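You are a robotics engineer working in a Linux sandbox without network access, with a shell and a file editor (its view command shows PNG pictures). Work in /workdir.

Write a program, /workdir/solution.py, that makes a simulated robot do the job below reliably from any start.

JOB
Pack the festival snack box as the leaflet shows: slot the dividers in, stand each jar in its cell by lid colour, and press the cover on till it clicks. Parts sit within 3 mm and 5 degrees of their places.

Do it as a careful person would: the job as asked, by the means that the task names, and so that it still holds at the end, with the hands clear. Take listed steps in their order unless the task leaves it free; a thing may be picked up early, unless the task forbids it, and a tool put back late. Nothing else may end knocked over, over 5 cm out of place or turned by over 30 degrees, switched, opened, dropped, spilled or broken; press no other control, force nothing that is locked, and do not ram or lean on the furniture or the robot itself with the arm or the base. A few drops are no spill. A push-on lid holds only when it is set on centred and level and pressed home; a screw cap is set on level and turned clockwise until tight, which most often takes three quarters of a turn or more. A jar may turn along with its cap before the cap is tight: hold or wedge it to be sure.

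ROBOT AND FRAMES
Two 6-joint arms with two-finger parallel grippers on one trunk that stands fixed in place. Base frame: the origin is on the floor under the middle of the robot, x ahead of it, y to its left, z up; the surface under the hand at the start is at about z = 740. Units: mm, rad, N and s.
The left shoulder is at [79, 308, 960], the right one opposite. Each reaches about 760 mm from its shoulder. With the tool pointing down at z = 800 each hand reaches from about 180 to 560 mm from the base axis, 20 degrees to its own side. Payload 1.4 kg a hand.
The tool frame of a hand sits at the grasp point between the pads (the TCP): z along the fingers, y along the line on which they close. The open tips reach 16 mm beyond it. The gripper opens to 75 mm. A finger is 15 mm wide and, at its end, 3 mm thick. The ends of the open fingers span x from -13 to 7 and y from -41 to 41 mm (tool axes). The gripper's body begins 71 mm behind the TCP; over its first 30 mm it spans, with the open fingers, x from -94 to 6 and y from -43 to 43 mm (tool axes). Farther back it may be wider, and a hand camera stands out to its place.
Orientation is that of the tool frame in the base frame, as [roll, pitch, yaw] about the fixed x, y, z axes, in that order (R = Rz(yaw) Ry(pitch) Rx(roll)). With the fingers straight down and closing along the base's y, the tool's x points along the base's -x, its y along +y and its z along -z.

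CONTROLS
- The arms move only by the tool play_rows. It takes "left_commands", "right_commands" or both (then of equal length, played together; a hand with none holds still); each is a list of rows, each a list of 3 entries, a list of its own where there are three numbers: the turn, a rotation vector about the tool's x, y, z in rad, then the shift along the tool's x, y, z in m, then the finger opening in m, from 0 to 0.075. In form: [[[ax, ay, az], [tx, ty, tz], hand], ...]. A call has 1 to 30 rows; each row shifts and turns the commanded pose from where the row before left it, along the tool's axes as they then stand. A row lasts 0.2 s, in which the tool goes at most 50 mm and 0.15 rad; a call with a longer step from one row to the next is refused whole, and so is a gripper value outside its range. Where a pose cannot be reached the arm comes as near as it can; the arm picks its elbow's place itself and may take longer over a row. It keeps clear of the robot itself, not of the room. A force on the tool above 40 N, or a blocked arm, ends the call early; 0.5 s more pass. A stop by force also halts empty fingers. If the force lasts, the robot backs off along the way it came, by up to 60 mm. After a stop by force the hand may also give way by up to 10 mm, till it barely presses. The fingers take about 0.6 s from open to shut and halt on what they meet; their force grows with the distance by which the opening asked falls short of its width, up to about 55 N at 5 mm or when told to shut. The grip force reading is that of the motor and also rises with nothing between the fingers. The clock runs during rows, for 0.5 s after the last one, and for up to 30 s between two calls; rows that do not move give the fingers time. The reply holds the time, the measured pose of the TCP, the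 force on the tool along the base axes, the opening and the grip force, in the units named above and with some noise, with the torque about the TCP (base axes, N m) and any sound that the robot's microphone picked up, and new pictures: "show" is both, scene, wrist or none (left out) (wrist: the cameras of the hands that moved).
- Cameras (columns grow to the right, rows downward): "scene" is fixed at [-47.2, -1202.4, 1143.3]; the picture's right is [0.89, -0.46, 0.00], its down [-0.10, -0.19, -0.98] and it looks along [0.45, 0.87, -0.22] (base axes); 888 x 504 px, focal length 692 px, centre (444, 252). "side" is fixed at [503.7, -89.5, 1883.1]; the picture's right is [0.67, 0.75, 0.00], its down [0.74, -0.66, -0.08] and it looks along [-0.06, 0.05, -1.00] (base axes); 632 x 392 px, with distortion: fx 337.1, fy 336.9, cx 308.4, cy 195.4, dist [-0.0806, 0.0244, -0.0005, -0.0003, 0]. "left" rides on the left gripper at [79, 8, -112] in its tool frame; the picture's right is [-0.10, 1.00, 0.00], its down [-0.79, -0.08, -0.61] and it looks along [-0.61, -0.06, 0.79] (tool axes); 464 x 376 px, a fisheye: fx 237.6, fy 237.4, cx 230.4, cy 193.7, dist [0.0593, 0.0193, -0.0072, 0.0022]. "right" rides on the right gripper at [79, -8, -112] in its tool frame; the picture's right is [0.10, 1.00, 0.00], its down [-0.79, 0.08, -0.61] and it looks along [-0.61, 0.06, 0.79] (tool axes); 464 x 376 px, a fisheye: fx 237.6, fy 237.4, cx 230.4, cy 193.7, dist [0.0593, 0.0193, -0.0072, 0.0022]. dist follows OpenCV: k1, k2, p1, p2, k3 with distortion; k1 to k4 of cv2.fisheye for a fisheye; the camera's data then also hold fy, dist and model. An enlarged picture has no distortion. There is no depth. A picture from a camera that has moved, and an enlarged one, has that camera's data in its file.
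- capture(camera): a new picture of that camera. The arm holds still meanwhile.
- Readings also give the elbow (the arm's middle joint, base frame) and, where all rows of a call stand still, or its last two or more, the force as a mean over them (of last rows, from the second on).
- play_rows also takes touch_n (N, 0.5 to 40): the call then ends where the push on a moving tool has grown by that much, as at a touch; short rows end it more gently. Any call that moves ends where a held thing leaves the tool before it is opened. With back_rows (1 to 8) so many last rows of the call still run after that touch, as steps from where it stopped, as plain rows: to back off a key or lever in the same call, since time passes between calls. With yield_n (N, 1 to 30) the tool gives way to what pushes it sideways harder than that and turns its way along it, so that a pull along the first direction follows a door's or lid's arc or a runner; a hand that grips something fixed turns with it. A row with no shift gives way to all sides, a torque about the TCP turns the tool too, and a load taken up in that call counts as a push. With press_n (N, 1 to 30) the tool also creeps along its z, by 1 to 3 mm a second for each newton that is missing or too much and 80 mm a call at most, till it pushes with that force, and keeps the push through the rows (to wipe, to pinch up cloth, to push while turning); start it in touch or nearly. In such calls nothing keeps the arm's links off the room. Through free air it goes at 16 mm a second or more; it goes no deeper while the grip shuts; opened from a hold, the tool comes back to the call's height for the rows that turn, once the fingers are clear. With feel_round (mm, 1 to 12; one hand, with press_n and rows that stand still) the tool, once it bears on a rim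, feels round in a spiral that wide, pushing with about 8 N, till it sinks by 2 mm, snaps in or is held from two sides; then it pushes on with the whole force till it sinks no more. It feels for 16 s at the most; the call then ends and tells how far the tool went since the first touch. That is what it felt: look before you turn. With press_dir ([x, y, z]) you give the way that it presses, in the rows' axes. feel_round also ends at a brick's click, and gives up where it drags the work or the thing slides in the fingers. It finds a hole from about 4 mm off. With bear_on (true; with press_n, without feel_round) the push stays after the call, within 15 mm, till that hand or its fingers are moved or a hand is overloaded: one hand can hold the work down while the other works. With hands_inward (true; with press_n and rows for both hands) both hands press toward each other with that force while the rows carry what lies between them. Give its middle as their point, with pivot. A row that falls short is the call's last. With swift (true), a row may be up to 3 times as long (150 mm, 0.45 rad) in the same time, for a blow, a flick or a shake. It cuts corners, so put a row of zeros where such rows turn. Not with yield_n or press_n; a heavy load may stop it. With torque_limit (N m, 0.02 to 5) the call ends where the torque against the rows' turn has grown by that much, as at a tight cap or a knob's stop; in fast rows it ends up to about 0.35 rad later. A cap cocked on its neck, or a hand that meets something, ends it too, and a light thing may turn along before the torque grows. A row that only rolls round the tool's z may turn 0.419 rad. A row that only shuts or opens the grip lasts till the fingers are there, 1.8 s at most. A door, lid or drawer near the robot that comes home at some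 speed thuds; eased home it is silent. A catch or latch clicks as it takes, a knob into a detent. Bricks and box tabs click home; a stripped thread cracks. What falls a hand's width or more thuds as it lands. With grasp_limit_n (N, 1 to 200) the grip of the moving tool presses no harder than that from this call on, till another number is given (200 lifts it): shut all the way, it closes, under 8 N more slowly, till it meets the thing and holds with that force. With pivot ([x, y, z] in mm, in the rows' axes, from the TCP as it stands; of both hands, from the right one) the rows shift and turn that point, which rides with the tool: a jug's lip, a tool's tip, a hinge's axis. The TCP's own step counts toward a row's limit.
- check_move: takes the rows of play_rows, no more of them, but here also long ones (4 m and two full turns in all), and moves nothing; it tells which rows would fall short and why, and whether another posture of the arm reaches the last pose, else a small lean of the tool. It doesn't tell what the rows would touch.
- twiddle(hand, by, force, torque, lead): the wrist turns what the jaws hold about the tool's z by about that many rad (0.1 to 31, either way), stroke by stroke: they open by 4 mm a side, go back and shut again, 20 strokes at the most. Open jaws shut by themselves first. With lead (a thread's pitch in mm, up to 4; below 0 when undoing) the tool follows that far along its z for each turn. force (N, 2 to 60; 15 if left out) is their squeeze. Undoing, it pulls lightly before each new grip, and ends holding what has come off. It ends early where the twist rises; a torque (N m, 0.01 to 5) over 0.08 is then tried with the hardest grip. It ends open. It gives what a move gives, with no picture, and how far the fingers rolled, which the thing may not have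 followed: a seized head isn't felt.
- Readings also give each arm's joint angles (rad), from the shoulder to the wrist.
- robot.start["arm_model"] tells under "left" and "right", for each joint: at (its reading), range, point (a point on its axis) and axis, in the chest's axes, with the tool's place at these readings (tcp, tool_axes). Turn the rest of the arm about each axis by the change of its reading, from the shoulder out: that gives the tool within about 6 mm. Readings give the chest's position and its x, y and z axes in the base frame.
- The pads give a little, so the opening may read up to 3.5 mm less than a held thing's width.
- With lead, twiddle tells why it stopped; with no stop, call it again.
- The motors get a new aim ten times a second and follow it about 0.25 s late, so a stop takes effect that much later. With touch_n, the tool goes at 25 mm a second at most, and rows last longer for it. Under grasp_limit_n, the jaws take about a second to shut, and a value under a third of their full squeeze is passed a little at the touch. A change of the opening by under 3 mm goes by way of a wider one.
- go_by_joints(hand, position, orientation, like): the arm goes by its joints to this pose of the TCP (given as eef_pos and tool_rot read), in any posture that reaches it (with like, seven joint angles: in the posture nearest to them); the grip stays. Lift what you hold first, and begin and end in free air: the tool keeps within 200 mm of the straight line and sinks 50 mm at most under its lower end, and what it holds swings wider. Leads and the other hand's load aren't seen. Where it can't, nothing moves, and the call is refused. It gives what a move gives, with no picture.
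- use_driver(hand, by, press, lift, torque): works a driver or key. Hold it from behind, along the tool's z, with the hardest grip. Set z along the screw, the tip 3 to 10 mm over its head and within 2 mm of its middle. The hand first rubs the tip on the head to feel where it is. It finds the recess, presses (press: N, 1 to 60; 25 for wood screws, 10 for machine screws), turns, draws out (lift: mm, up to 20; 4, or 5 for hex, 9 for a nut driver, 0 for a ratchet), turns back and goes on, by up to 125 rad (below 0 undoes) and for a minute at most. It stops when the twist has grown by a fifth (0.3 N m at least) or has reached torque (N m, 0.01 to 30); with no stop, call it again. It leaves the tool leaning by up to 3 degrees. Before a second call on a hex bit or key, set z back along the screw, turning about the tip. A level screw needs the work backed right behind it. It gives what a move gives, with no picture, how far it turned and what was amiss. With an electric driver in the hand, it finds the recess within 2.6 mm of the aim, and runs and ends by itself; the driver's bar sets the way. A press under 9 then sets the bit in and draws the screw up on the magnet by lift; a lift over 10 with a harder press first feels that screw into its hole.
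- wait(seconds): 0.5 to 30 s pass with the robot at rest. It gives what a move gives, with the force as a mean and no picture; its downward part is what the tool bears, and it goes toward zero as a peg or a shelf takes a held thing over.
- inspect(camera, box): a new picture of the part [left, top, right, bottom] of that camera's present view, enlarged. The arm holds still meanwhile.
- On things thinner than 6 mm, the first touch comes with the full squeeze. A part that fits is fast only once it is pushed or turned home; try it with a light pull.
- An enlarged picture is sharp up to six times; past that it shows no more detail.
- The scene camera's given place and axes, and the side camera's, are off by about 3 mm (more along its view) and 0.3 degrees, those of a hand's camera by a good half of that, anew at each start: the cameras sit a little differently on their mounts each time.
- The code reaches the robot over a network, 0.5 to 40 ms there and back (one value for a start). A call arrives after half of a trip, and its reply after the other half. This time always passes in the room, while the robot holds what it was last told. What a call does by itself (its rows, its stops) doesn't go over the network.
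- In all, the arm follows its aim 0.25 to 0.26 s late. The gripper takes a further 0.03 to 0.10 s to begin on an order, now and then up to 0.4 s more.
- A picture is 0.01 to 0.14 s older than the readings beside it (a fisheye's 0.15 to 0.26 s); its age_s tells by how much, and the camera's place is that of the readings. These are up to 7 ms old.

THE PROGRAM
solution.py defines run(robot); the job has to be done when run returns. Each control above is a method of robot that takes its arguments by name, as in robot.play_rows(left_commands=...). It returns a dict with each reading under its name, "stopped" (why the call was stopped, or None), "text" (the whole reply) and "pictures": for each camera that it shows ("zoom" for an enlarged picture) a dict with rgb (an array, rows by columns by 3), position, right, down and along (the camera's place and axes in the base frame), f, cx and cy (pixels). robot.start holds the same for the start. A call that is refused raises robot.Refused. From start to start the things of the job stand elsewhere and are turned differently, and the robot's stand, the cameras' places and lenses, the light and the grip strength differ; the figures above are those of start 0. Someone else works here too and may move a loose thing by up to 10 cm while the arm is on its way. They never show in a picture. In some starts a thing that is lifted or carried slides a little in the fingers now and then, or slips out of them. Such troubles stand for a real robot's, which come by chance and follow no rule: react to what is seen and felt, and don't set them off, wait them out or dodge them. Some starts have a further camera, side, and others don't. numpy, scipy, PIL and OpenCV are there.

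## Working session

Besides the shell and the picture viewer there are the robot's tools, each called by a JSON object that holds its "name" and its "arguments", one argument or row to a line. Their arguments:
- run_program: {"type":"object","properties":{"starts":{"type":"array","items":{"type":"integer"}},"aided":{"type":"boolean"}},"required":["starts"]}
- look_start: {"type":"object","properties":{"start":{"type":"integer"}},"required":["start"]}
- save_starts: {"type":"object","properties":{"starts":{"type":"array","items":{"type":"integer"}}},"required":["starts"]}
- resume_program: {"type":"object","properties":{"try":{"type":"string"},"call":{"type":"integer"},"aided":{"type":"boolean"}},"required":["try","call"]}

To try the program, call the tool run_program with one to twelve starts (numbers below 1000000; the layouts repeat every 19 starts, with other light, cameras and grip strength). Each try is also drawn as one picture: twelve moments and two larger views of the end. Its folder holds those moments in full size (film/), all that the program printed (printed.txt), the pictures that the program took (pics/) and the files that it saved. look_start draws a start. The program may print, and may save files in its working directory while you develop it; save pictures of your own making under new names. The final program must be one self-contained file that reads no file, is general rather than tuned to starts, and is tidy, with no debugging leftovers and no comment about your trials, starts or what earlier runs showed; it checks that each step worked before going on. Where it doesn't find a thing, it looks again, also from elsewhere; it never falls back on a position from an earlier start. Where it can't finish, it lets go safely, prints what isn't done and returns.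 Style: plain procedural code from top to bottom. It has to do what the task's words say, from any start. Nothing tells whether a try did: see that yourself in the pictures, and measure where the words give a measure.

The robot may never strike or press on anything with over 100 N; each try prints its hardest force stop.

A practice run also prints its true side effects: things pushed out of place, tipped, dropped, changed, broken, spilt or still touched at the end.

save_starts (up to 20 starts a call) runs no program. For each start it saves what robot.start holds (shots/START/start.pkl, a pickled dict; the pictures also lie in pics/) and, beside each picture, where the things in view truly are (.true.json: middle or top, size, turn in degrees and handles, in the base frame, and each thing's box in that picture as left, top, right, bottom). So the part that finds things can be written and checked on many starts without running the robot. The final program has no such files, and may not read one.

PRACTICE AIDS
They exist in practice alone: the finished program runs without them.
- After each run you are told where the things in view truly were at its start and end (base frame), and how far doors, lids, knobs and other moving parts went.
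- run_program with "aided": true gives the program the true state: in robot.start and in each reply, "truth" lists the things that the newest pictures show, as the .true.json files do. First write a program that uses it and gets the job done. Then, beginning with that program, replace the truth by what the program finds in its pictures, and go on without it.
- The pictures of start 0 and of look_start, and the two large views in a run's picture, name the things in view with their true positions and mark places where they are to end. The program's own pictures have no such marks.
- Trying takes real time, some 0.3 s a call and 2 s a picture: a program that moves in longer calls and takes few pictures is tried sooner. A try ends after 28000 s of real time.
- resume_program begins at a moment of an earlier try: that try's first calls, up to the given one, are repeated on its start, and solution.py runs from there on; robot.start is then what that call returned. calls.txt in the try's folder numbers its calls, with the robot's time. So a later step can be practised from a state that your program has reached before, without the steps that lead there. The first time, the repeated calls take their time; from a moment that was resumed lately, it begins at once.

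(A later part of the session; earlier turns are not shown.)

View /workdir/my/scenes0.png

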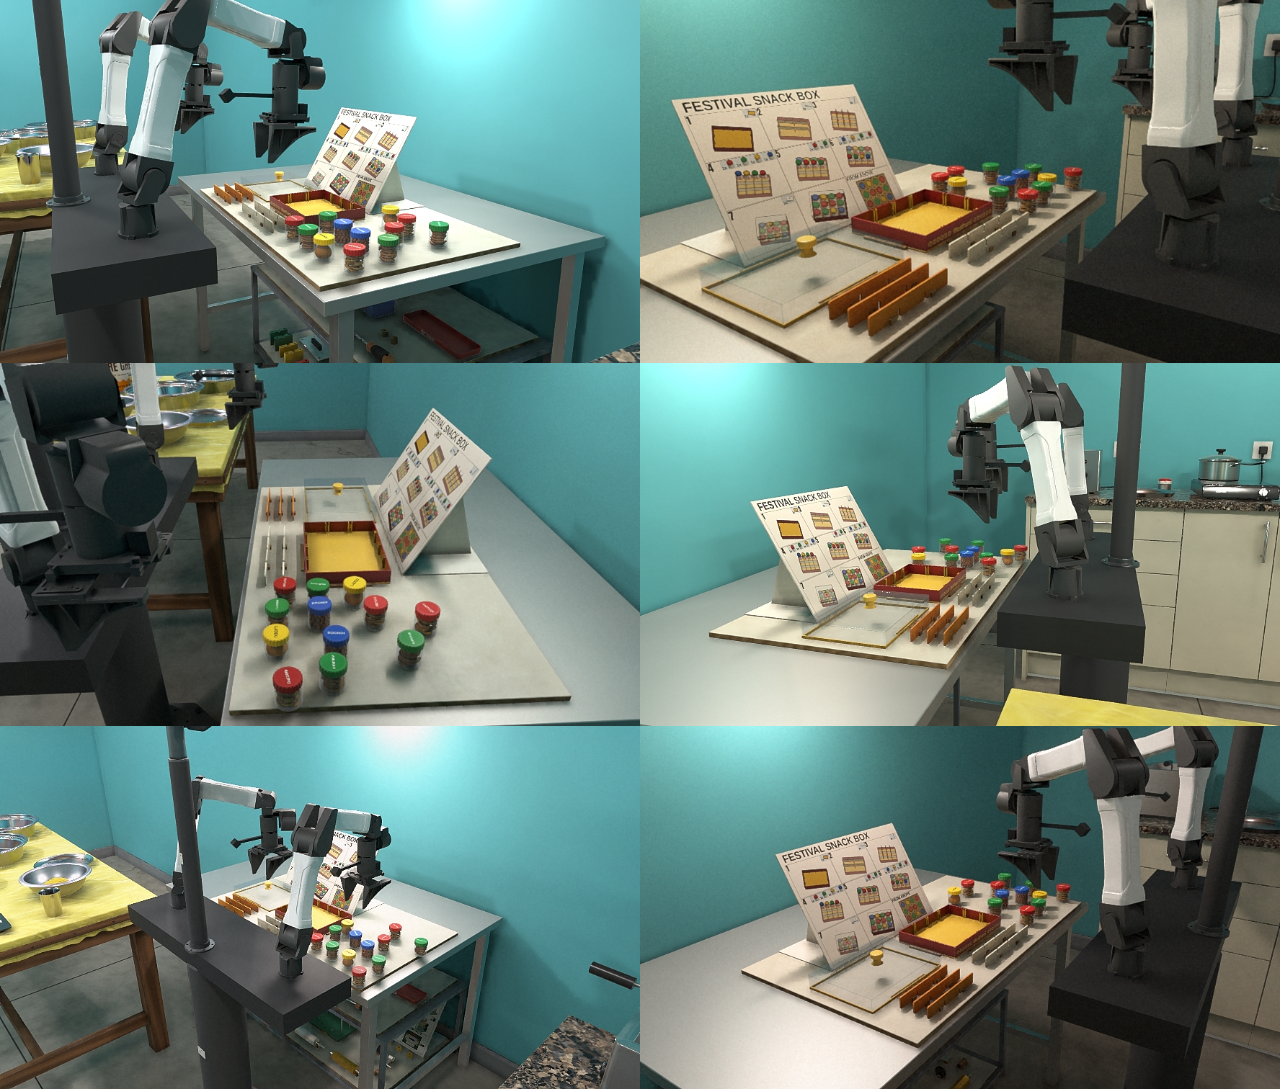

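View /workdir/my/scenes6.png

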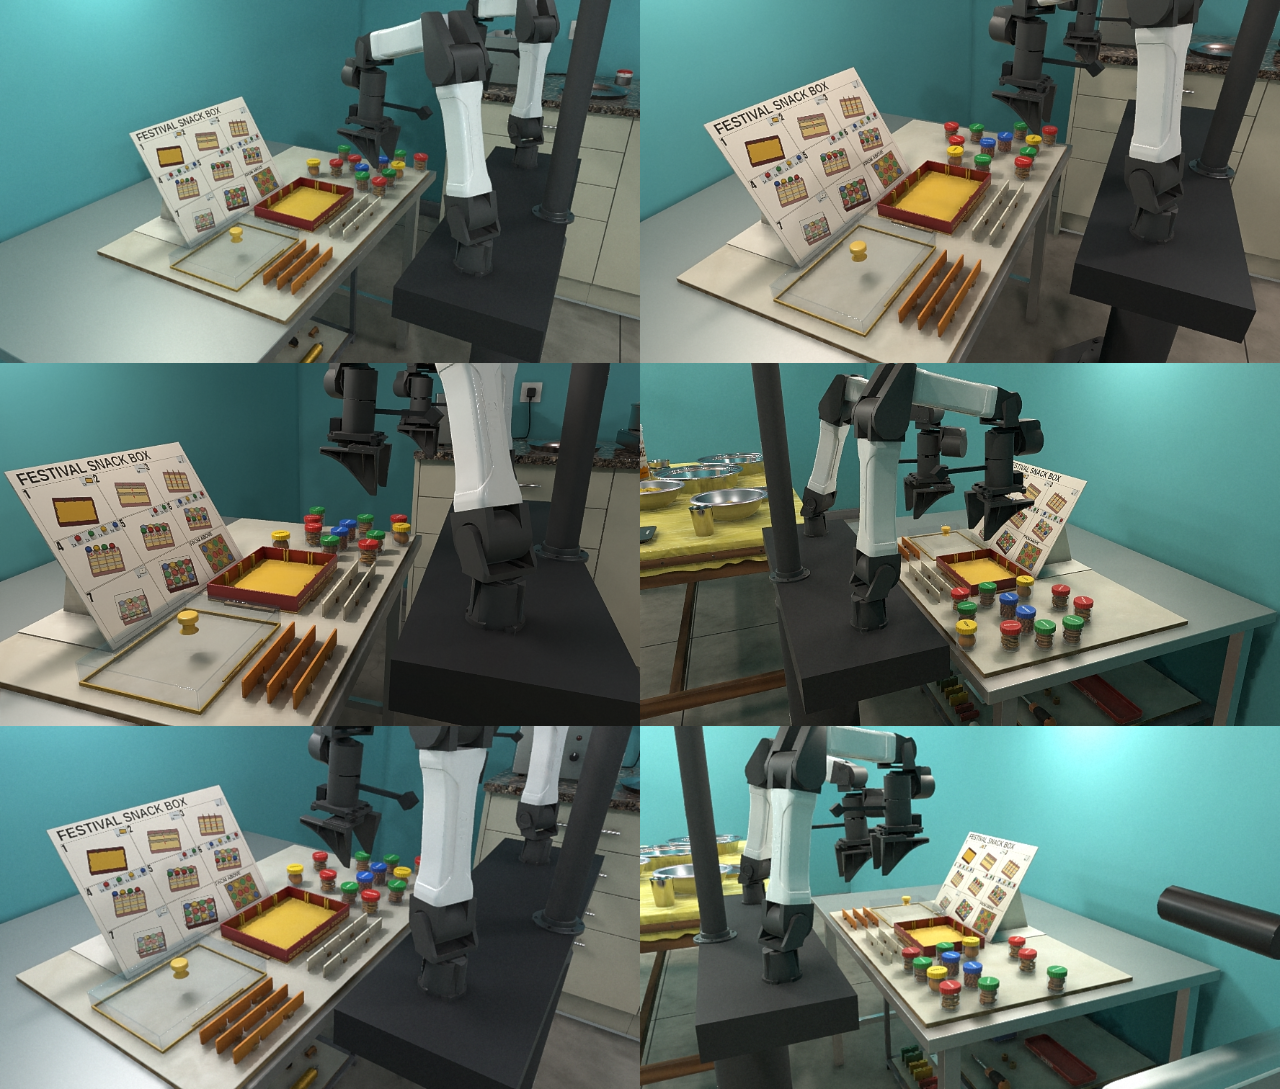

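```bash
cd /workdir && cat > my/m2.py <<'E'
import pickle, json, glob, numpy as np, cv2
for s in range(20):
    th={}
    for f in glob.glob(f'shots/{s}/pics/*.true.json'):
        for t in json.load(open(f))['things']:
            th[(t['name'],tuple(t['centre']))]=t
    J=np.array([k[1][:2] for k in th if 'jar' in k[0]])
    D=np.linalg.norm(J[:,None]-J[None],axis=2)+1e3*np.eye(len(J))
    from collections import Counter
    print(s,[ (k[1][:2],th[k]['yaw']) for k in sorted(th) if 'div' in k[0]][::2],len(J),J.min(0),J.max(0),round(D.min()),'rmax',np.hypot(J[:,0]-60,J[:,1]+300).max().round(), 'rmin',np.hypot(J[:,0]-60,J[:,1]+300).min().round(),dict(Counter(k[0][:3] for k in sorted(th))))
E
python3 my/m2.py
```

```text
0 [((392.0, 0.0), -90.0), ((382.0, 280.0), -90.0), ((452.0, 280.0), -90.0)] 11 [ 422. -407.] [ 697. -175.] 71 rmax 640.0 rmin 363.0 {'boo': 1, 'che': 4, 'lad': 2, 'lon': 2, 'mur': 4, 'sho': 3}
1 [((392.0, 150.0), -90.0), ((382.0, 430.0), -90.0), ((452.0, 430.0), -90.0)] 11 [ 410. -267.] [667.  -8.] 63 rmax 657.0 rmin 352.0 {'boo': 1, 'che': 4, 'lad': 2, 'lon': 2, 'mur': 4, 'sho': 3}
2 [((392.0, 0.0), -90.0), ((382.0, 280.0), -90.0), ((452.0, 280.0), -90.0)] 11 [ 422. -427.] [ 692. -179.] 64 rmax 633.0 rmin 363.0 {'boo': 1, 'che': 4, 'lad': 2, 'lon': 2, 'mur': 4, 'sho': 3}
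3 [((292.0, 0.0), -90.0), ((282.0, 280.0), -90.0), ((352.0, 280.0), -90.0)] 11 [ 264. -430.] [ 583. -171.] 71 rmax 524.0 rmin 223.0 {'boo': 1, 'che': 4, 'lad': 2, 'lon': 2, 'mur': 4, 'sho': 3}
4 [((292.0, 50.0), -90.0), ((282.0, 330.0), -90.0), ((352.0, 330.0), -90.0)] 11 [ 271. -386.] [ 575. -123.] 63 rmax 517.0 rmin 221.0 {'boo': 1, 'che': 4, 'lad': 2, 'lon': 2, 'mur': 4, 'sho': 3}
5 [((392.0, 150.0), -90.0), ((382.0, 430.0), -90.0), ((452.0, 430.0), -90.0)] 11 [ 409. -269.] [693. -25.] 67 rmax 676.0 rmin 351.0 {'boo': 1, 'che': 4, 'lad': 2, 'lon': 2, 'mur': 4, 'sho': 3}
6 [((392.0, 50.0), -90.0), ((382.0, 330.0), -90.0), ((452.0, 330.0), -90.0)] 11 [ 384. -383.] [ 667. -125.] 63 rmax 621.0 rmin 334.0 {'boo': 1, 'che': 4, 'lad': 2, 'lon': 2, 'mur': 4, 'sho': 3}
7 [((342.0, 200.0), -90.0), ((332.0, 480.0), -90.0), ((402.0, 480.0), -90.0)] 11 [ 356. -225.] [636.  42.] 62 rmax 600.0 rmin 305.0 {'boo': 1, 'che': 4, 'lad': 2, 'lon': 2, 'mur': 4, 'sho': 3}
8 [((292.0, 50.0), -90.0), ((282.0, 330.0), -90.0), ((352.0, 330.0), -90.0)] 11 [ 276. -383.] [ 535. -124.] 75 rmax 507.0 rmin 216.0 {'boo': 1, 'che': 4, 'lad': 2, 'lon': 2, 'mur': 4, 'sho': 3}
9 [((292.0, 50.0), -90.0), ((282.0, 330.0), -90.0), ((352.0, 330.0), -90.0)] 11 [ 264. -358.] [ 557. -121.] 65 rmax 499.0 rmin 205.0 {'boo': 1, 'che': 4, 'lad': 2, 'lon': 2, 'mur': 4, 'sho': 3}
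10 [((292.0, 150.0), -90.0), ((282.0, 430.0), -90.0), ((352.0, 430.0), -90.0)] 11 [ 322. -287.] [590. -14.] 65 rmax 590.0 rmin 274.0 {'boo': 1, 'che': 4, 'lad': 2, 'lon': 2, 'mur': 4, 'sho': 3}
11 [((342.0, 50.0), -90.0), ((332.0, 330.0), -90.0), ((402.0, 330.0), -90.0)] 11 [ 372. -376.] [ 650. -115.] 66 rmax 606.0 rmin 316.0 {'boo': 1, 'che': 4, 'lad': 2, 'lon': 2, 'mur': 4, 'sho': 3}
12 [((342.0, 50.0), -90.0), ((332.0, 330.0), -90.0), ((402.0, 330.0), -90.0)] 11 [ 327. -370.] [ 631. -121.] 63 rmax 598.0 rmin 272.0 {'boo': 1, 'che': 4, 'lad': 2, 'lon': 2, 'mur': 4, 'sho': 3}
13 [((292.0, 50.0), -90.0), ((282.0, 330.0), -90.0), ((352.0, 330.0), -90.0)] 11 [ 271. -382.] [ 570. -118.] 64 rmax 536.0 rmin 226.0 {'boo': 1, 'che': 4, 'lad': 2, 'lon': 2, 'mur': 4, 'sho': 3}
14 [((292.0, 50.0), -90.0), ((282.0, 330.0), -90.0), ((352.0, 330.0), -90.0)] 11 [ 288. -385.] [ 593. -125.] 74 rmax 536.0 rmin 228.0 {'boo': 1, 'che': 4, 'lad': 2, 'lon': 2, 'mur': 4, 'sho': 3}
15 [((392.0, 50.0), -90.0), ((382.0, 330.0), -90.0), ((452.0, 330.0), -90.0)] 11 [ 390. -352.] [ 685. -125.] 71 rmax 641.0 rmin 333.0 {'boo': 1, 'che': 4, 'lad': 2, 'lon': 2, 'mur': 4, 'sho': 3}
16 [((392.0, 100.0), -90.0), ((382.0, 380.0), -90.0), ((452.0, 380.0), -90.0)] 11 [ 392. -330.] [682. -65.] 63 rmax 642.0 rmin 333.0 {'boo': 1, 'che': 4, 'lad': 2, 'lon': 2, 'mur': 4, 'sho': 3}
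17 [((342.0, 50.0), -90.0), ((332.0, 330.0), -90.0), ((402.0, 330.0), -90.0)] 11 [ 338. -350.] [ 630. -123.] 67 rmax 584.0 rmin 279.0 {'boo': 1, 'che': 4, 'lad': 2, 'lon': 2, 'mur': 4, 'sho': 3}
18 [((342.0, 150.0), -90.0), ((332.0, 430.0), -90.0), ((402.0, 430.0), -90.0)] 11 [ 371. -286.] [636. -25.] 64 rmax 613.0 rmin 331.0 {'boo': 1, 'che': 4, 'lad': 2, 'lon': 2, 'mur': 4, 'sho': 3}
19 [((392.0, 0.0), -90.0), ((382.0, 280.0), -90.0), ((452.0, 280.0), -90.0)] 11 [ 422. -407.] [ 697. -175.] 71 rmax 640.0 rmin 363.0 {'boo': 1, 'che': 4, 'lad': 2, 'lon': 2, 'mur': 4, 'sho': 3}
```

```bash
cd /workdir && cat > solution.py <<'E'
def run(robot):
    for box in ([0,100,340,420],[20,110,180,240],[130,100,290,230],[60,190,220,320],[170,170,330,300],[120,270,280,400],[230,220,350,320],
                [280,230,480,380],[280,270,380,345],[360,240,480,330],[420,260,550,360],[320,350,480,480],[100,320,400,500],[100,400,230,480],[230,330,300,390],[380,190,580,300]):
        r=robot.inspect(camera='scene',box=box)
        p=r['pictures']['zoom']
        print({k:(v.shape if k=='rgb' else v) for k,v in p.items()}, r.get('clock'))
    print(r['text'])
    r=robot.inspect(camera='left',box=[132,100,332,260])
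    p=r['pictures']['zoom']
    print({k:(v.shape if k=='rgb' else v) for k,v in p.items()})
    r=robot.inspect(camera='left',box=[0,0,464,376])
    p=r['pictures']['zoom']
    print({k:(v.shape if k=='rgb' else v) for k,v in p.items()})
    r=robot.capture(camera='left')
    print(r)
E
```

```text
(no output)
```

{"name": "run_program", "arguments": {
  "starts": [8],
  "aided": true
}}

```text
start 8: the program ran to its end; ended at 0 s after 19 calls; force stops 0; side effects: none; picture: runs/002_start8/film.png
truly, at the start (base frame, mm): long divider middle [292.0, 50.0, 766.0], turned -90.0 degrees; long divider middle [330.0, 50.0, 766.0], turned -90.0 degrees; short divider middle [282.0, 330.0, 766.0], turned -90.0 degrees; short divider middle [317.0, 330.0, 766.0], turned -90.0 degrees; short divider middle [352.0, 330.0, 766.0], turned -90.0 degrees; boondi jar middle [412.0, -275.0, 778.0], turned -90.0 degrees; laddu jar middle [535.0, -124.0, 778.0], turned 39.0 degrees; murukku jar middle [322.0, -200.0, 778.0], turned -90.0 degrees; chegodi jar middle [515.0, -289.0, 778.0], turned -163.0 degrees; murukku jar middle [412.0, -125.0, 778.0], turned -90.0 degrees; chegodi jar middle [298.0, -369.0, 778.0], turned -105.0 degrees; chegodi jar middle [485.0, -214.0, 778.0], turned -5.0 degrees; murukku jar middle [383.0, -344.0, 778.0], turned -98.0 degrees; chegodi jar middle [322.0, -125.0, 778.0], turned -90.0 degrees; murukku jar middle [534.0, -383.0, 778.0], turned -90.0 degrees; laddu jar middle [276.0, -287.0, 778.0], turned 65.0 degrees
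truly, at the end (base frame, mm): long divider middle [292.0, 50.0, 766.0], turned -90.0 degrees; long divider middle [330.0, 50.0, 766.0], turned -90.0 degrees; short divider middle [282.0, 330.0, 766.0], turned -90.0 degrees; short divider middle [317.0, 330.0, 766.0], turned -90.0 degrees; short divider middle [352.0, 330.0, 766.0], turned -90.0 degrees; boondi jar middle [412.0, -275.0, 778.0], turned -90.0 degrees; laddu jar middle [535.0, -124.0, 778.0], turned 39.0 degrees; murukku jar middle [322.0, -200.0, 778.0], turned -90.0 degrees; chegodi jar middle [515.0, -289.0, 778.0], turned -163.0 degrees; murukku jar middle [412.0, -125.0, 778.0], turned -90.0 degrees; chegodi jar middle [298.0, -369.0, 778.0], turned -105.0 degrees; chegodi jar middle [485.0, -214.0, 778.0], turned -5.0 degrees; murukku jar middle [383.0, -344.0, 778.0], turned -98.0 degrees; chegodi jar middle [322.0, -125.0, 778.0], turned -90.0 degrees; murukku jar middle [534.0, -383.0, 778.0], turned -90.0 degrees; laddu jar middle [276.0, -287.0, 778.0], turned 65.0 degrees
r', 'centre': [515.0, -289.0, 778.0], 'size': [44.0, 44.0, 52.0], 'yaw': -163.0, 'tilt': 0, 'foot_top_z': [752.0, 804.0]}, {'name': 'murukku jar', 'centre': [412.0, -125.0, 778.0], 'size': [44.0, 44.0, 52.0], 'yaw': -90.0, 'tilt': 0, 'foot_top_z': [752.0, 804.0]}, {'name': 'chegodi jar', 'centre': [298.0, -369.0, 778.0], 'size': [44.0, 44.0, 52.0], 'yaw': -105.0, 'tilt': 0, 'foot_top_z': [752.0, 804.0]}, {'name': 'chegodi jar', 'centre': [485.0, -214.0, 778.0], 'size': [44.0, 44.0, 52.0], 'yaw': -5.0, 'tilt': 0, 'foot_top_z': [752.0, 804.0]}, {'name': 'murukku jar', 'centre': [383.0, -344.0, 778.0], 'size': [44.0, 44.0, 52.0], 'yaw': -98.0, 'tilt': 0, 'foot_top_z': [752.0, 804.0]}, {'name': 'chegodi jar', 'centre': [322.0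, -125.0, 778.0], 'size': [44.0, 44.0, 52.0], 'yaw': -90.0, 'tilt': 0, 'foot_top_z': [752.0, 804.0]}, {'name': 'murukku jar', 'centre': [534.0, -383.0, 778.0], 'size': [44.0, 44.0, 52.0], 'yaw': -90.0, 'tilt': 0, 'foot_top_z': [752.0, 804.0]}, {'name': 'laddu jar', 'centre': [276.0, -287.0, 778.0], 'size': [44.0, 44.0, 52.0], 'yaw': 65.0, 'tilt': 0, 'foot_top_z': [752.0, 804.0]}], 'pictures': {'left': {'position': array([ 190.7,   48.7, 1082. ]), 'right': array([0.111 , 0.9938, 0.001 ]), 'down': array([ 0.7781, -0.0876,  0.622 ]), 'along': array([ 0.6182, -0.0683, -0.7831]), 'f': 237.6, 'cx': 230.4, 'cy': 193.7, 'fy': 237.4, 'dist': array([ 0.0593,  0.0193, -0.0072,  0.0022]), 'model': 'fisheye', 'age_s': 0.238, 'rgb': array([[[  1,   2,   1],
        [  0,   0,   1],
        [  0,   0,   0],
        ...,
        [  1,   1,   3],
        [  3,   1,   2],
        [  1,   1,   0]],

       [[  0,   0,   0],
        [  0,   1,   0],
        [  0,   1,   1],
        ...,
        [  2,   1,   1],
        [  0,   0,   0],
        [  1,   1,   0]],

       [[  0,   0,   0],
        [  0,   0,   0],
        [  0,   1,   1],
        ...,
        [  0,   0,   0],
        [  0,   0,   0],
        [  0,   0,   0]],

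       ...,

       [[  6,  37,  37],
        [ 71, 111, 110],
        [ 67, 114, 113],
        ...,
        [ 25,  62,  59],
        [  0,   2,   0],
        [  0,   0,   0]],

       [[  0,   0,   0],
        [  8,  37,  36],
        [ 70, 111, 110],
        ...,
        [  0,   4,   4],
        [  0,   0,   1],
        [  0,   0,   0]],

       [[  0,   0,   0],
        [  0,   0,   0],
        [  5,  36,  36],
        ...,
        [  0,   2,   0],
        [  0,   2,   2],
        [  0,   0,   0]]], shape=(376, 464, 3), dtype=uint8)}}}
```

```bash
cd /workdir && ls runs/002_start8 runs/002_start8/*/ ; head -c 7000 runs/002_start8/printed.txt; cat runs/002_start8/calls.txt
```

```text
runs/002_start8:
calls.txt
film
film.png
pics
printed.txt
solution.py

runs/002_start8/film/:
00_0s.png
01_0s.png
02_0s.png
03_0s.png
04_0s.png
05_0s.png
06_0s.png
07_0s.png
08_0s.png
09_0s.png
10_0s.png
11_0s.png

runs/002_start8/pics/:
000_left.json
000_left.png
000_right.json
000_right.png
000_scene.json
000_scene.png
000_side.json
000_side.png
001_zoom.json
001_zoom.png
002_zoom.json
002_zoom.png
003_zoom.json
003_zoom.png
004_zoom.json
004_zoom.png
005_zoom.json
005_zoom.png
006_zoom.json
006_zoom.png
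007_zoom.json
007_zoom.png
008_zoom.json
008_zoom.png
009_zoom.json
009_zoom.png
010_zoom.json
010_zoom.png
011_zoom.json
011_zoom.png
012_zoom.json
012_zoom.png
013_zoom.json
013_zoom.png
014_zoom.json
014_zoom.png
015_zoom.json
015_zoom.png
016_zoom.json
016_zoom.png
017_zoom.json
017_zoom.png
018_zoom.json
018_zoom.png
019_left.json
019_left.png
{'position': array([  84.9,  884.6, 1133.4]), 'right': array([-0.9451, -0.3269,  0.    ]), 'down': array([-0.102 ,  0.2949, -0.9501]), 'along': array([ 0.3105, -0.8979, -0.312 ]), 'f': 1055.2, 'cx': 699.3, 'cy': 239.4, 'age_s': 0.082, 'rgb': (504, 888, 3)} None
{'position': array([  84.9,  884.6, 1133.4]), 'right': array([-0.9451, -0.3269,  0.    ]), 'down': array([-0.102 ,  0.2949, -0.9501]), 'along': array([ 0.3105, -0.8979, -0.312 ]), 'f': 2597.5, 'cx': 1721.4, 'cy': 550.5, 'age_s': 0.102, 'rgb': (504, 888, 3)} None
{'position': array([  84.9,  884.6, 1133.4]), 'right': array([-0.9451, -0.3269,  0.    ]), 'down': array([-0.102 ,  0.2949, -0.9501]), 'along': array([ 0.3105, -0.8979, -0.312 ]), 'f': 2597.5, 'cx': 1351.2, 'cy': 589.3, 'age_s': 0.079, 'rgb': (504, 888, 3)} None
{'position': array([  84.9,  884.6, 1133.4]), 'right': array([-0.9451, -0.3269,  0.    ]), 'down': array([-0.102 ,  0.2949, -0.9501]), 'along': array([ 0.3105, -0.8979, -0.312 ]), 'f': 2597.5, 'cx': 1622.6, 'cy': 240.4, 'age_s': 0.099, 'rgb': (504, 888, 3)} None
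{'position': array([  84.9,  884.6, 1133.4]), 'right': array([-0.9451, -0.3269,  0.    ]), 'down': array([-0.102 ,  0.2949, -0.9501]), 'along': array([ 0.3105, -0.8979, -0.312 ]), 'f': 2597.5, 'cx': 1196.1, 'cy': 317.9, 'age_s': 0.086, 'rgb': (504, 888, 3)} None
{'position': array([  84.9,  884.6, 1133.4]), 'right': array([-0.9451, -0.3269,  0.    ]), 'down': array([-0.102 ,  0.2949, -0.9501]), 'along': array([ 0.3105, -0.8979, -0.312 ]), 'f': 2597.5, 'cx': 1390.0, 'cy': -69.8, 'age_s': 0.072, 'rgb': (504, 888, 3)} None
{'position': array([  84.9,  884.6, 1133.4]), 'right': array([-0.9451, -0.3269,  0.    ]), 'down': array([-0.102 ,  0.2949, -0.9501]), 'along': array([ 0.3105, -0.8979, -0.312 ]), 'f': 3376.7, 'cx': 1220.2, 'cy': 161.3, 'age_s': 0.092, 'rgb': (504, 888, 3)} None
{'position': array([  84.9,  884.6, 1133.4]), 'right': array([-0.9451, -0.3269,  0.    ]), 'down': array([-0.102 ,  0.2949, -0.9501]), 'along': array([ 0.3105, -0.8979, -0.312 ]), 'f': 2251.2, 'cx': 659.0, 'cy': 73.9, 'age_s': 0.102, 'rgb': (504, 888, 3)} None
{'position': array([  84.9,  884.6, 1133.4]), 'right': array([-0.9451, -0.3269,  0.    ]), 'down': array([-0.102 ,  0.2949, -0.9501]), 'along': array([ 0.3105, -0.8979, -0.312 ]), 'f': 4502.3, 'cx': 1210.1, 'cy': -121.0, 'age_s': 0.089, 'rgb': (504, 888, 3)} None
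{'position': array([  84.9,  884.6, 1133.4]), 'right': array([-0.9451, -0.3269,  0.    ]), 'down': array([-0.102 ,  0.2949, -0.9501]), 'along': array([ 0.3105, -0.8979, -0.312 ]), 'f': 3751.9, 'cx': 578.4, 'cy': 67.2, 'age_s': 0.075, 'rgb': (504, 888, 3)} None
{'position': array([  84.9,  884.6, 1133.4]), 'right': array([-0.9451, -0.3269,  0.    ]), 'down': array([-0.102 ,  0.2949, -0.9501]), 'along': array([ 0.3105, -0.8979, -0.312 ]), 'f': 3376.7, 'cx': 237.4, 'cy': -40.3, 'age_s': 0.072, 'rgb': (504, 888, 3)} None
{'position': array([  84.9,  884.6, 1133.4]), 'right': array([-0.9451, -0.3269,  0.    ]), 'down': array([-0.102 ,  0.2949, -0.9501]), 'along': array([ 0.3105, -0.8979, -0.312 ]), 'f': 2597.5, 'cx': 614.6, 'cy': -379.9, 'age_s': 0.092, 'rgb': (504, 888, 3)} None
{'position': array([  84.9,  884.6, 1133.4]), 'right': array([-0.9451, -0.3269,  0.    ]), 'down': array([-0.102 ,  0.2949, -0.9501]), 'along': array([ 0.3105, -0.8979, -0.312 ]), 'f': 1876.0, 'cx': 987.2, 'cy': -190.4, 'age_s': 0.078, 'rgb': (504, 888, 3)} None
{'position': array([  84.9,  884.6, 1133.4]), 'right': array([-0.9451, -0.3269,  0.    ]), 'down': array([-0.102 ,  0.2949, -0.9501]), 'along': array([ 0.3105, -0.8979, -0.312 ]), 'f': 4220.9, 'cx': 2201.7, 'cy': -932.4, 'age_s': 0.098, 'rgb': (504, 888, 3)} None
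{'position': array([  84.9,  884.6, 1133.4]), 'right': array([-0.9451, -0.3269,  0.    ]), 'down': array([-0.102 ,  0.2949, -0.9501]), 'along': array([ 0.3105, -0.8979, -0.312 ]), 'f': 5627.9, 'cx': 1947.6, 'cy': -655.2, 'age_s': 0.075, 'rgb': (504, 888, 3)} None
{'position': array([  84.9,  884.6, 1133.4]), 'right': array([-0.9451, -0.3269,  0.    ]), 'down': array([-0.102 ,  0.2949, -0.9501]), 'along': array([ 0.3105, -0.8979, -0.312 ]), 'f': 2974.7, 'cx': 284.2, 'cy': 283.1, 'age_s': 0.095, 'rgb': (504, 888, 3)} None
4.44 times; it has an f, cx and cy of its own
{'position': array([ 190.7,   48.7, 1082. ]), 'right': array([0.111 , 0.9938, 0.001 ]), 'down': array([ 0.7781, -0.0876,  0.622 ]), 'along': array([ 0.6182, -0.0683, -0.7831]), 'f': 501.1, 'cx': 227.7, 'cy': 265.4, 'age_s': 0.218, 'rgb': (464, 464, 3)}
{'position': array([ 190.7,   48.7, 1082. ]), 'right': array([0.111 , 0.9938, 0.001 ]), 'down': array([ 0.7781, -0.0876,  0.622 ]), 'along': array([ 0.6182, -0.0683, -0.7831]), 'f': 108.2, 'cx': 231.8, 'cy': 231.8, 'age_s': 0.228, 'rgb': (464, 464, 3)}
{'stopped': None, 'text': 'taken', 'taken': '', 'truth': [{'name': 'long divider', 'centre': [292.0, 50.0, 766.0], 'size': [231.0, 3.0, 28.0], 'yaw': -90.0, 'tilt': 0, 'foot_top_z': [752.0, 780.0]}, {'name': 'long divider', 'centre': [330.0, 50.0, 766.0], 'size': [231.0, 3.0, 28.0], 'yaw': -90.0, 'tilt': 0, 'foot_top_z': [752.0, 780.0]}, {'name': 'short divider', 'centre': [282.0, 330.0, 766.0], 'size': [173.0, 3.0, 28.0], 'yaw': -90.0, 'tilt': 0, 'foot_top_z': [752.0, 780.0]}, {'name': 'short divider', 'centre': [317.0, 330.0, 766.0], 'size': [173.0, 3.0, 28.0], 'yaw': -90.0, 'tilt': 0, 'foot_top_z': [752.0, 780.0]}, {'name': 'short divider', 'centre': [352.0, 330.0, 766.0], 'size': [173.0, 3.0, 28.0], 'yaw': -90.0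, 'tilt': 0, 'foot_top_z': [752.0, 780.0]}, {'name': 'boondi jar', 'centre': [412.0, -275.0, 778.0], 'size': [44.0, 44.0, 52.0], 'yaw': -90.0, 'tilt': 0, 'foot_top_z': [752.0, 804.0]}, {'name': 'laddu jar', 'centre': [535.0, -124.0, 778.0], 'size': [44.0, 44.0, 52.0], 'yaw': 39.0, 'tilt': 0, 'foot_top_z': [752.0, 804.0]}, {'name': 'murukku jar', 'centre': [322.0, -200.0, 778.0], 'size': [44.0, 44.0, 52.0], 'yaw': -90.0, 'tilt': 0, 'foot_top_z': [752.0, 804.0]}, {'name': 'chegodi jar', 'centre': [515.0, -289.0, 778.0], 'size': [44.0, 44.0, 52.0], 'yaw': -163.0, 'tilt': 0, 'foot_top_z': [752.0, 804.0]}, {'name': 'murukku jar', 'centre': [412.0, -125.0, 778.0], 'size': [44.0, 44.0, 52.0], 'yaw': -90.0, 'tilt': 0, 'foot_top_z': [752.0, 804.0]}, {'name': 'chegodi jar', 'centre': [298.0, -369.0, 778.0], 'size': [44.0, 44.0, 52.0], 'yaw': -105.0, 'tilt': 0, 'foot_top_z': [752.0, 804.0]}, {'name': 'chegodi jar', 'centre': [485.0, -214.0, 778.0], 'size': [44.0, 44.0, 52.0], 'yaw': -5.0, 'tilt': 0, 'foot_top_z': [752.0, 804.0]}, {'name': 'murukku jar', 'centre': [383.0, -344.0, 778.0], 'size': [44.0, 44.0, 52.0], 'yaw': -98.0, 'tilt': 0, 'foot_top_z': [752.0, 804.0]}, {'name': 'chegodi jar', 'centre': [322.0, -125.0, 778.0], 'size': [44.0, 44.0, 52.0], 'yaw': -90.0, 'tilt': 0, 'foot_top_z': [752.0, 804.0]}, {'name': 'murukku jar', 'centre': [534.0, -383.0, 778.0], 'size': [44.0, 44.0, 52.0], 'yaw': -90.0, 'tilt': 0, 'foot_top_z': [752.0, 804.0]}, {'name': 'laddu jar', 'centre': [276.0, -287.0, 778.0], 's1 0.1 s inspect
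2 0.1 s inspect
3 0.1 s inspect
4 0.1 s inspect
5 0.1 s inspect
6 0.1 s inspect
7 0.2 s inspect
8 0.2 s inspect
9 0.2 s inspect
10 0.2 s inspect
11 0.2 s inspect
12 0.3 s inspect
13 0.3 s inspect
14 0.3 s inspect
15 0.3 s inspect
16 0.3 s inspect
17 0.4 s inspect
18 0.4 s inspect
19 0.4 s capture
```

View /workdir/runs/002_start8/film.png

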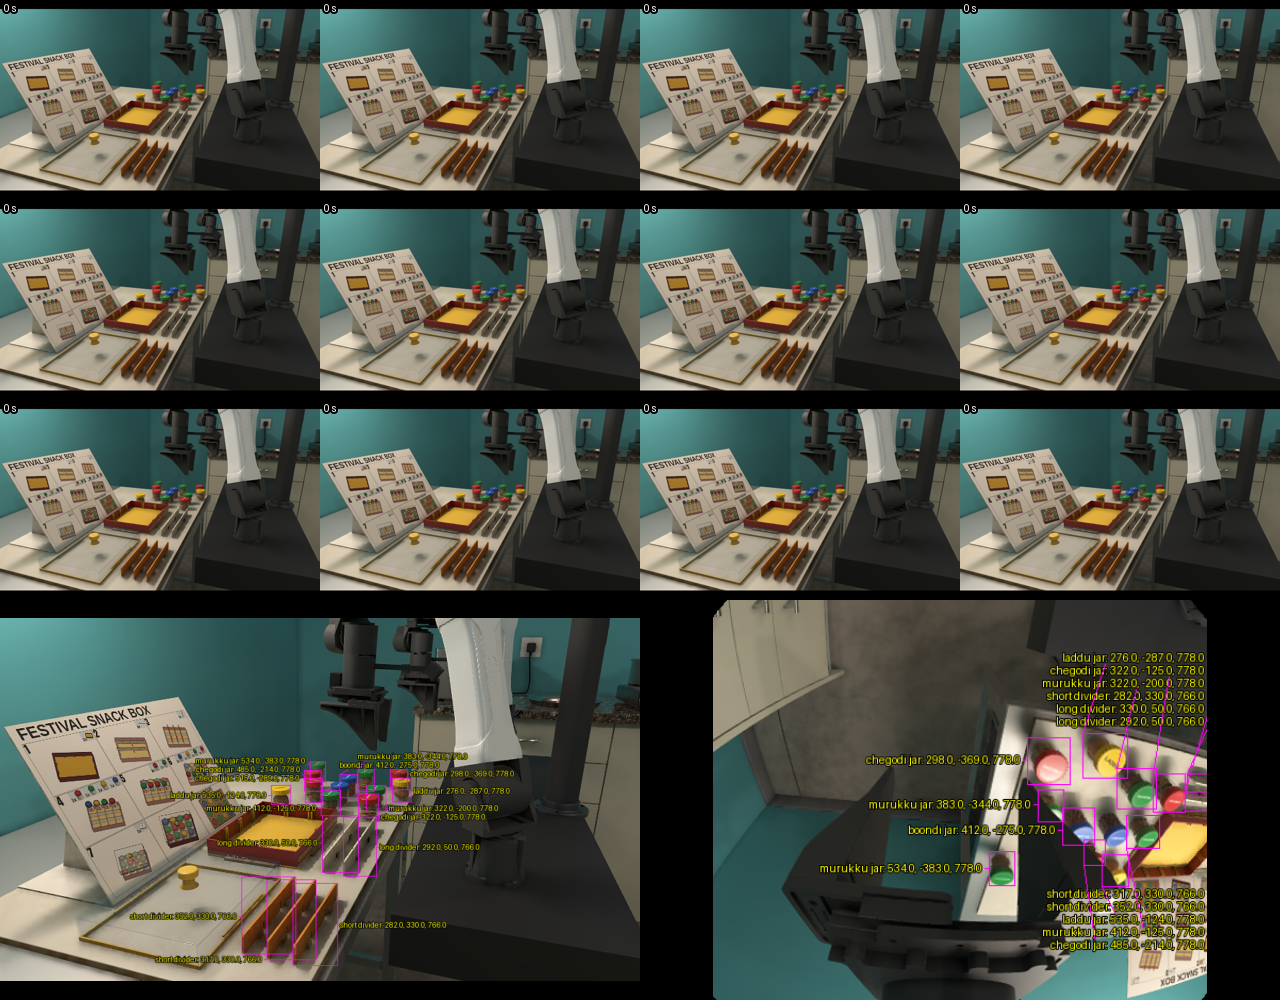

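```bash
cd /workdir && cat > my/mont.py <<'E'
import sys,cv2,numpy as np
out=sys.argv[1]; cols=int(sys.argv[2]); sc=float(sys.argv[3]); fs=sys.argv[4:]
ims=[cv2.imread(f) for f in fs]
ims=[cv2.resize(i,None,fx=sc,fy=sc,interpolation=cv2.INTER_CUBIC if sc>1 else cv2.INTER_AREA) for i in ims]
h=max(i.shape[0] for i in ims); w=max(i.shape[1] for i in ims)
rows=(len(ims)+cols-1)//cols
M=np.zeros((rows*h,cols*w,3),np.uint8)
for k,i in enumerate(ims):
    cv2.putText(i,fs[k].split('/')[-1][:-4],(3,14),0,0.45,(255,255,255),1)
    M[k//cols*h:k//cols*h+i.shape[0],k%cols*w:k%cols*w+i.shape[1]]=i
cv2.imwrite(out,M)
E
P=runs/002_start8/pics; python3 my/mont.py my/a.png 2 1 $P/00{2,3,4,5,6,7}_zoom.png;  python3 my/mont.py my/b.png 2 1 $P/0{08,09,10,11,12,13}_zoom.png; python3 my/mont.py my/c.png 2 1 $P/0{14,15,16,17}_zoom.png
```

```text
(no output)
```

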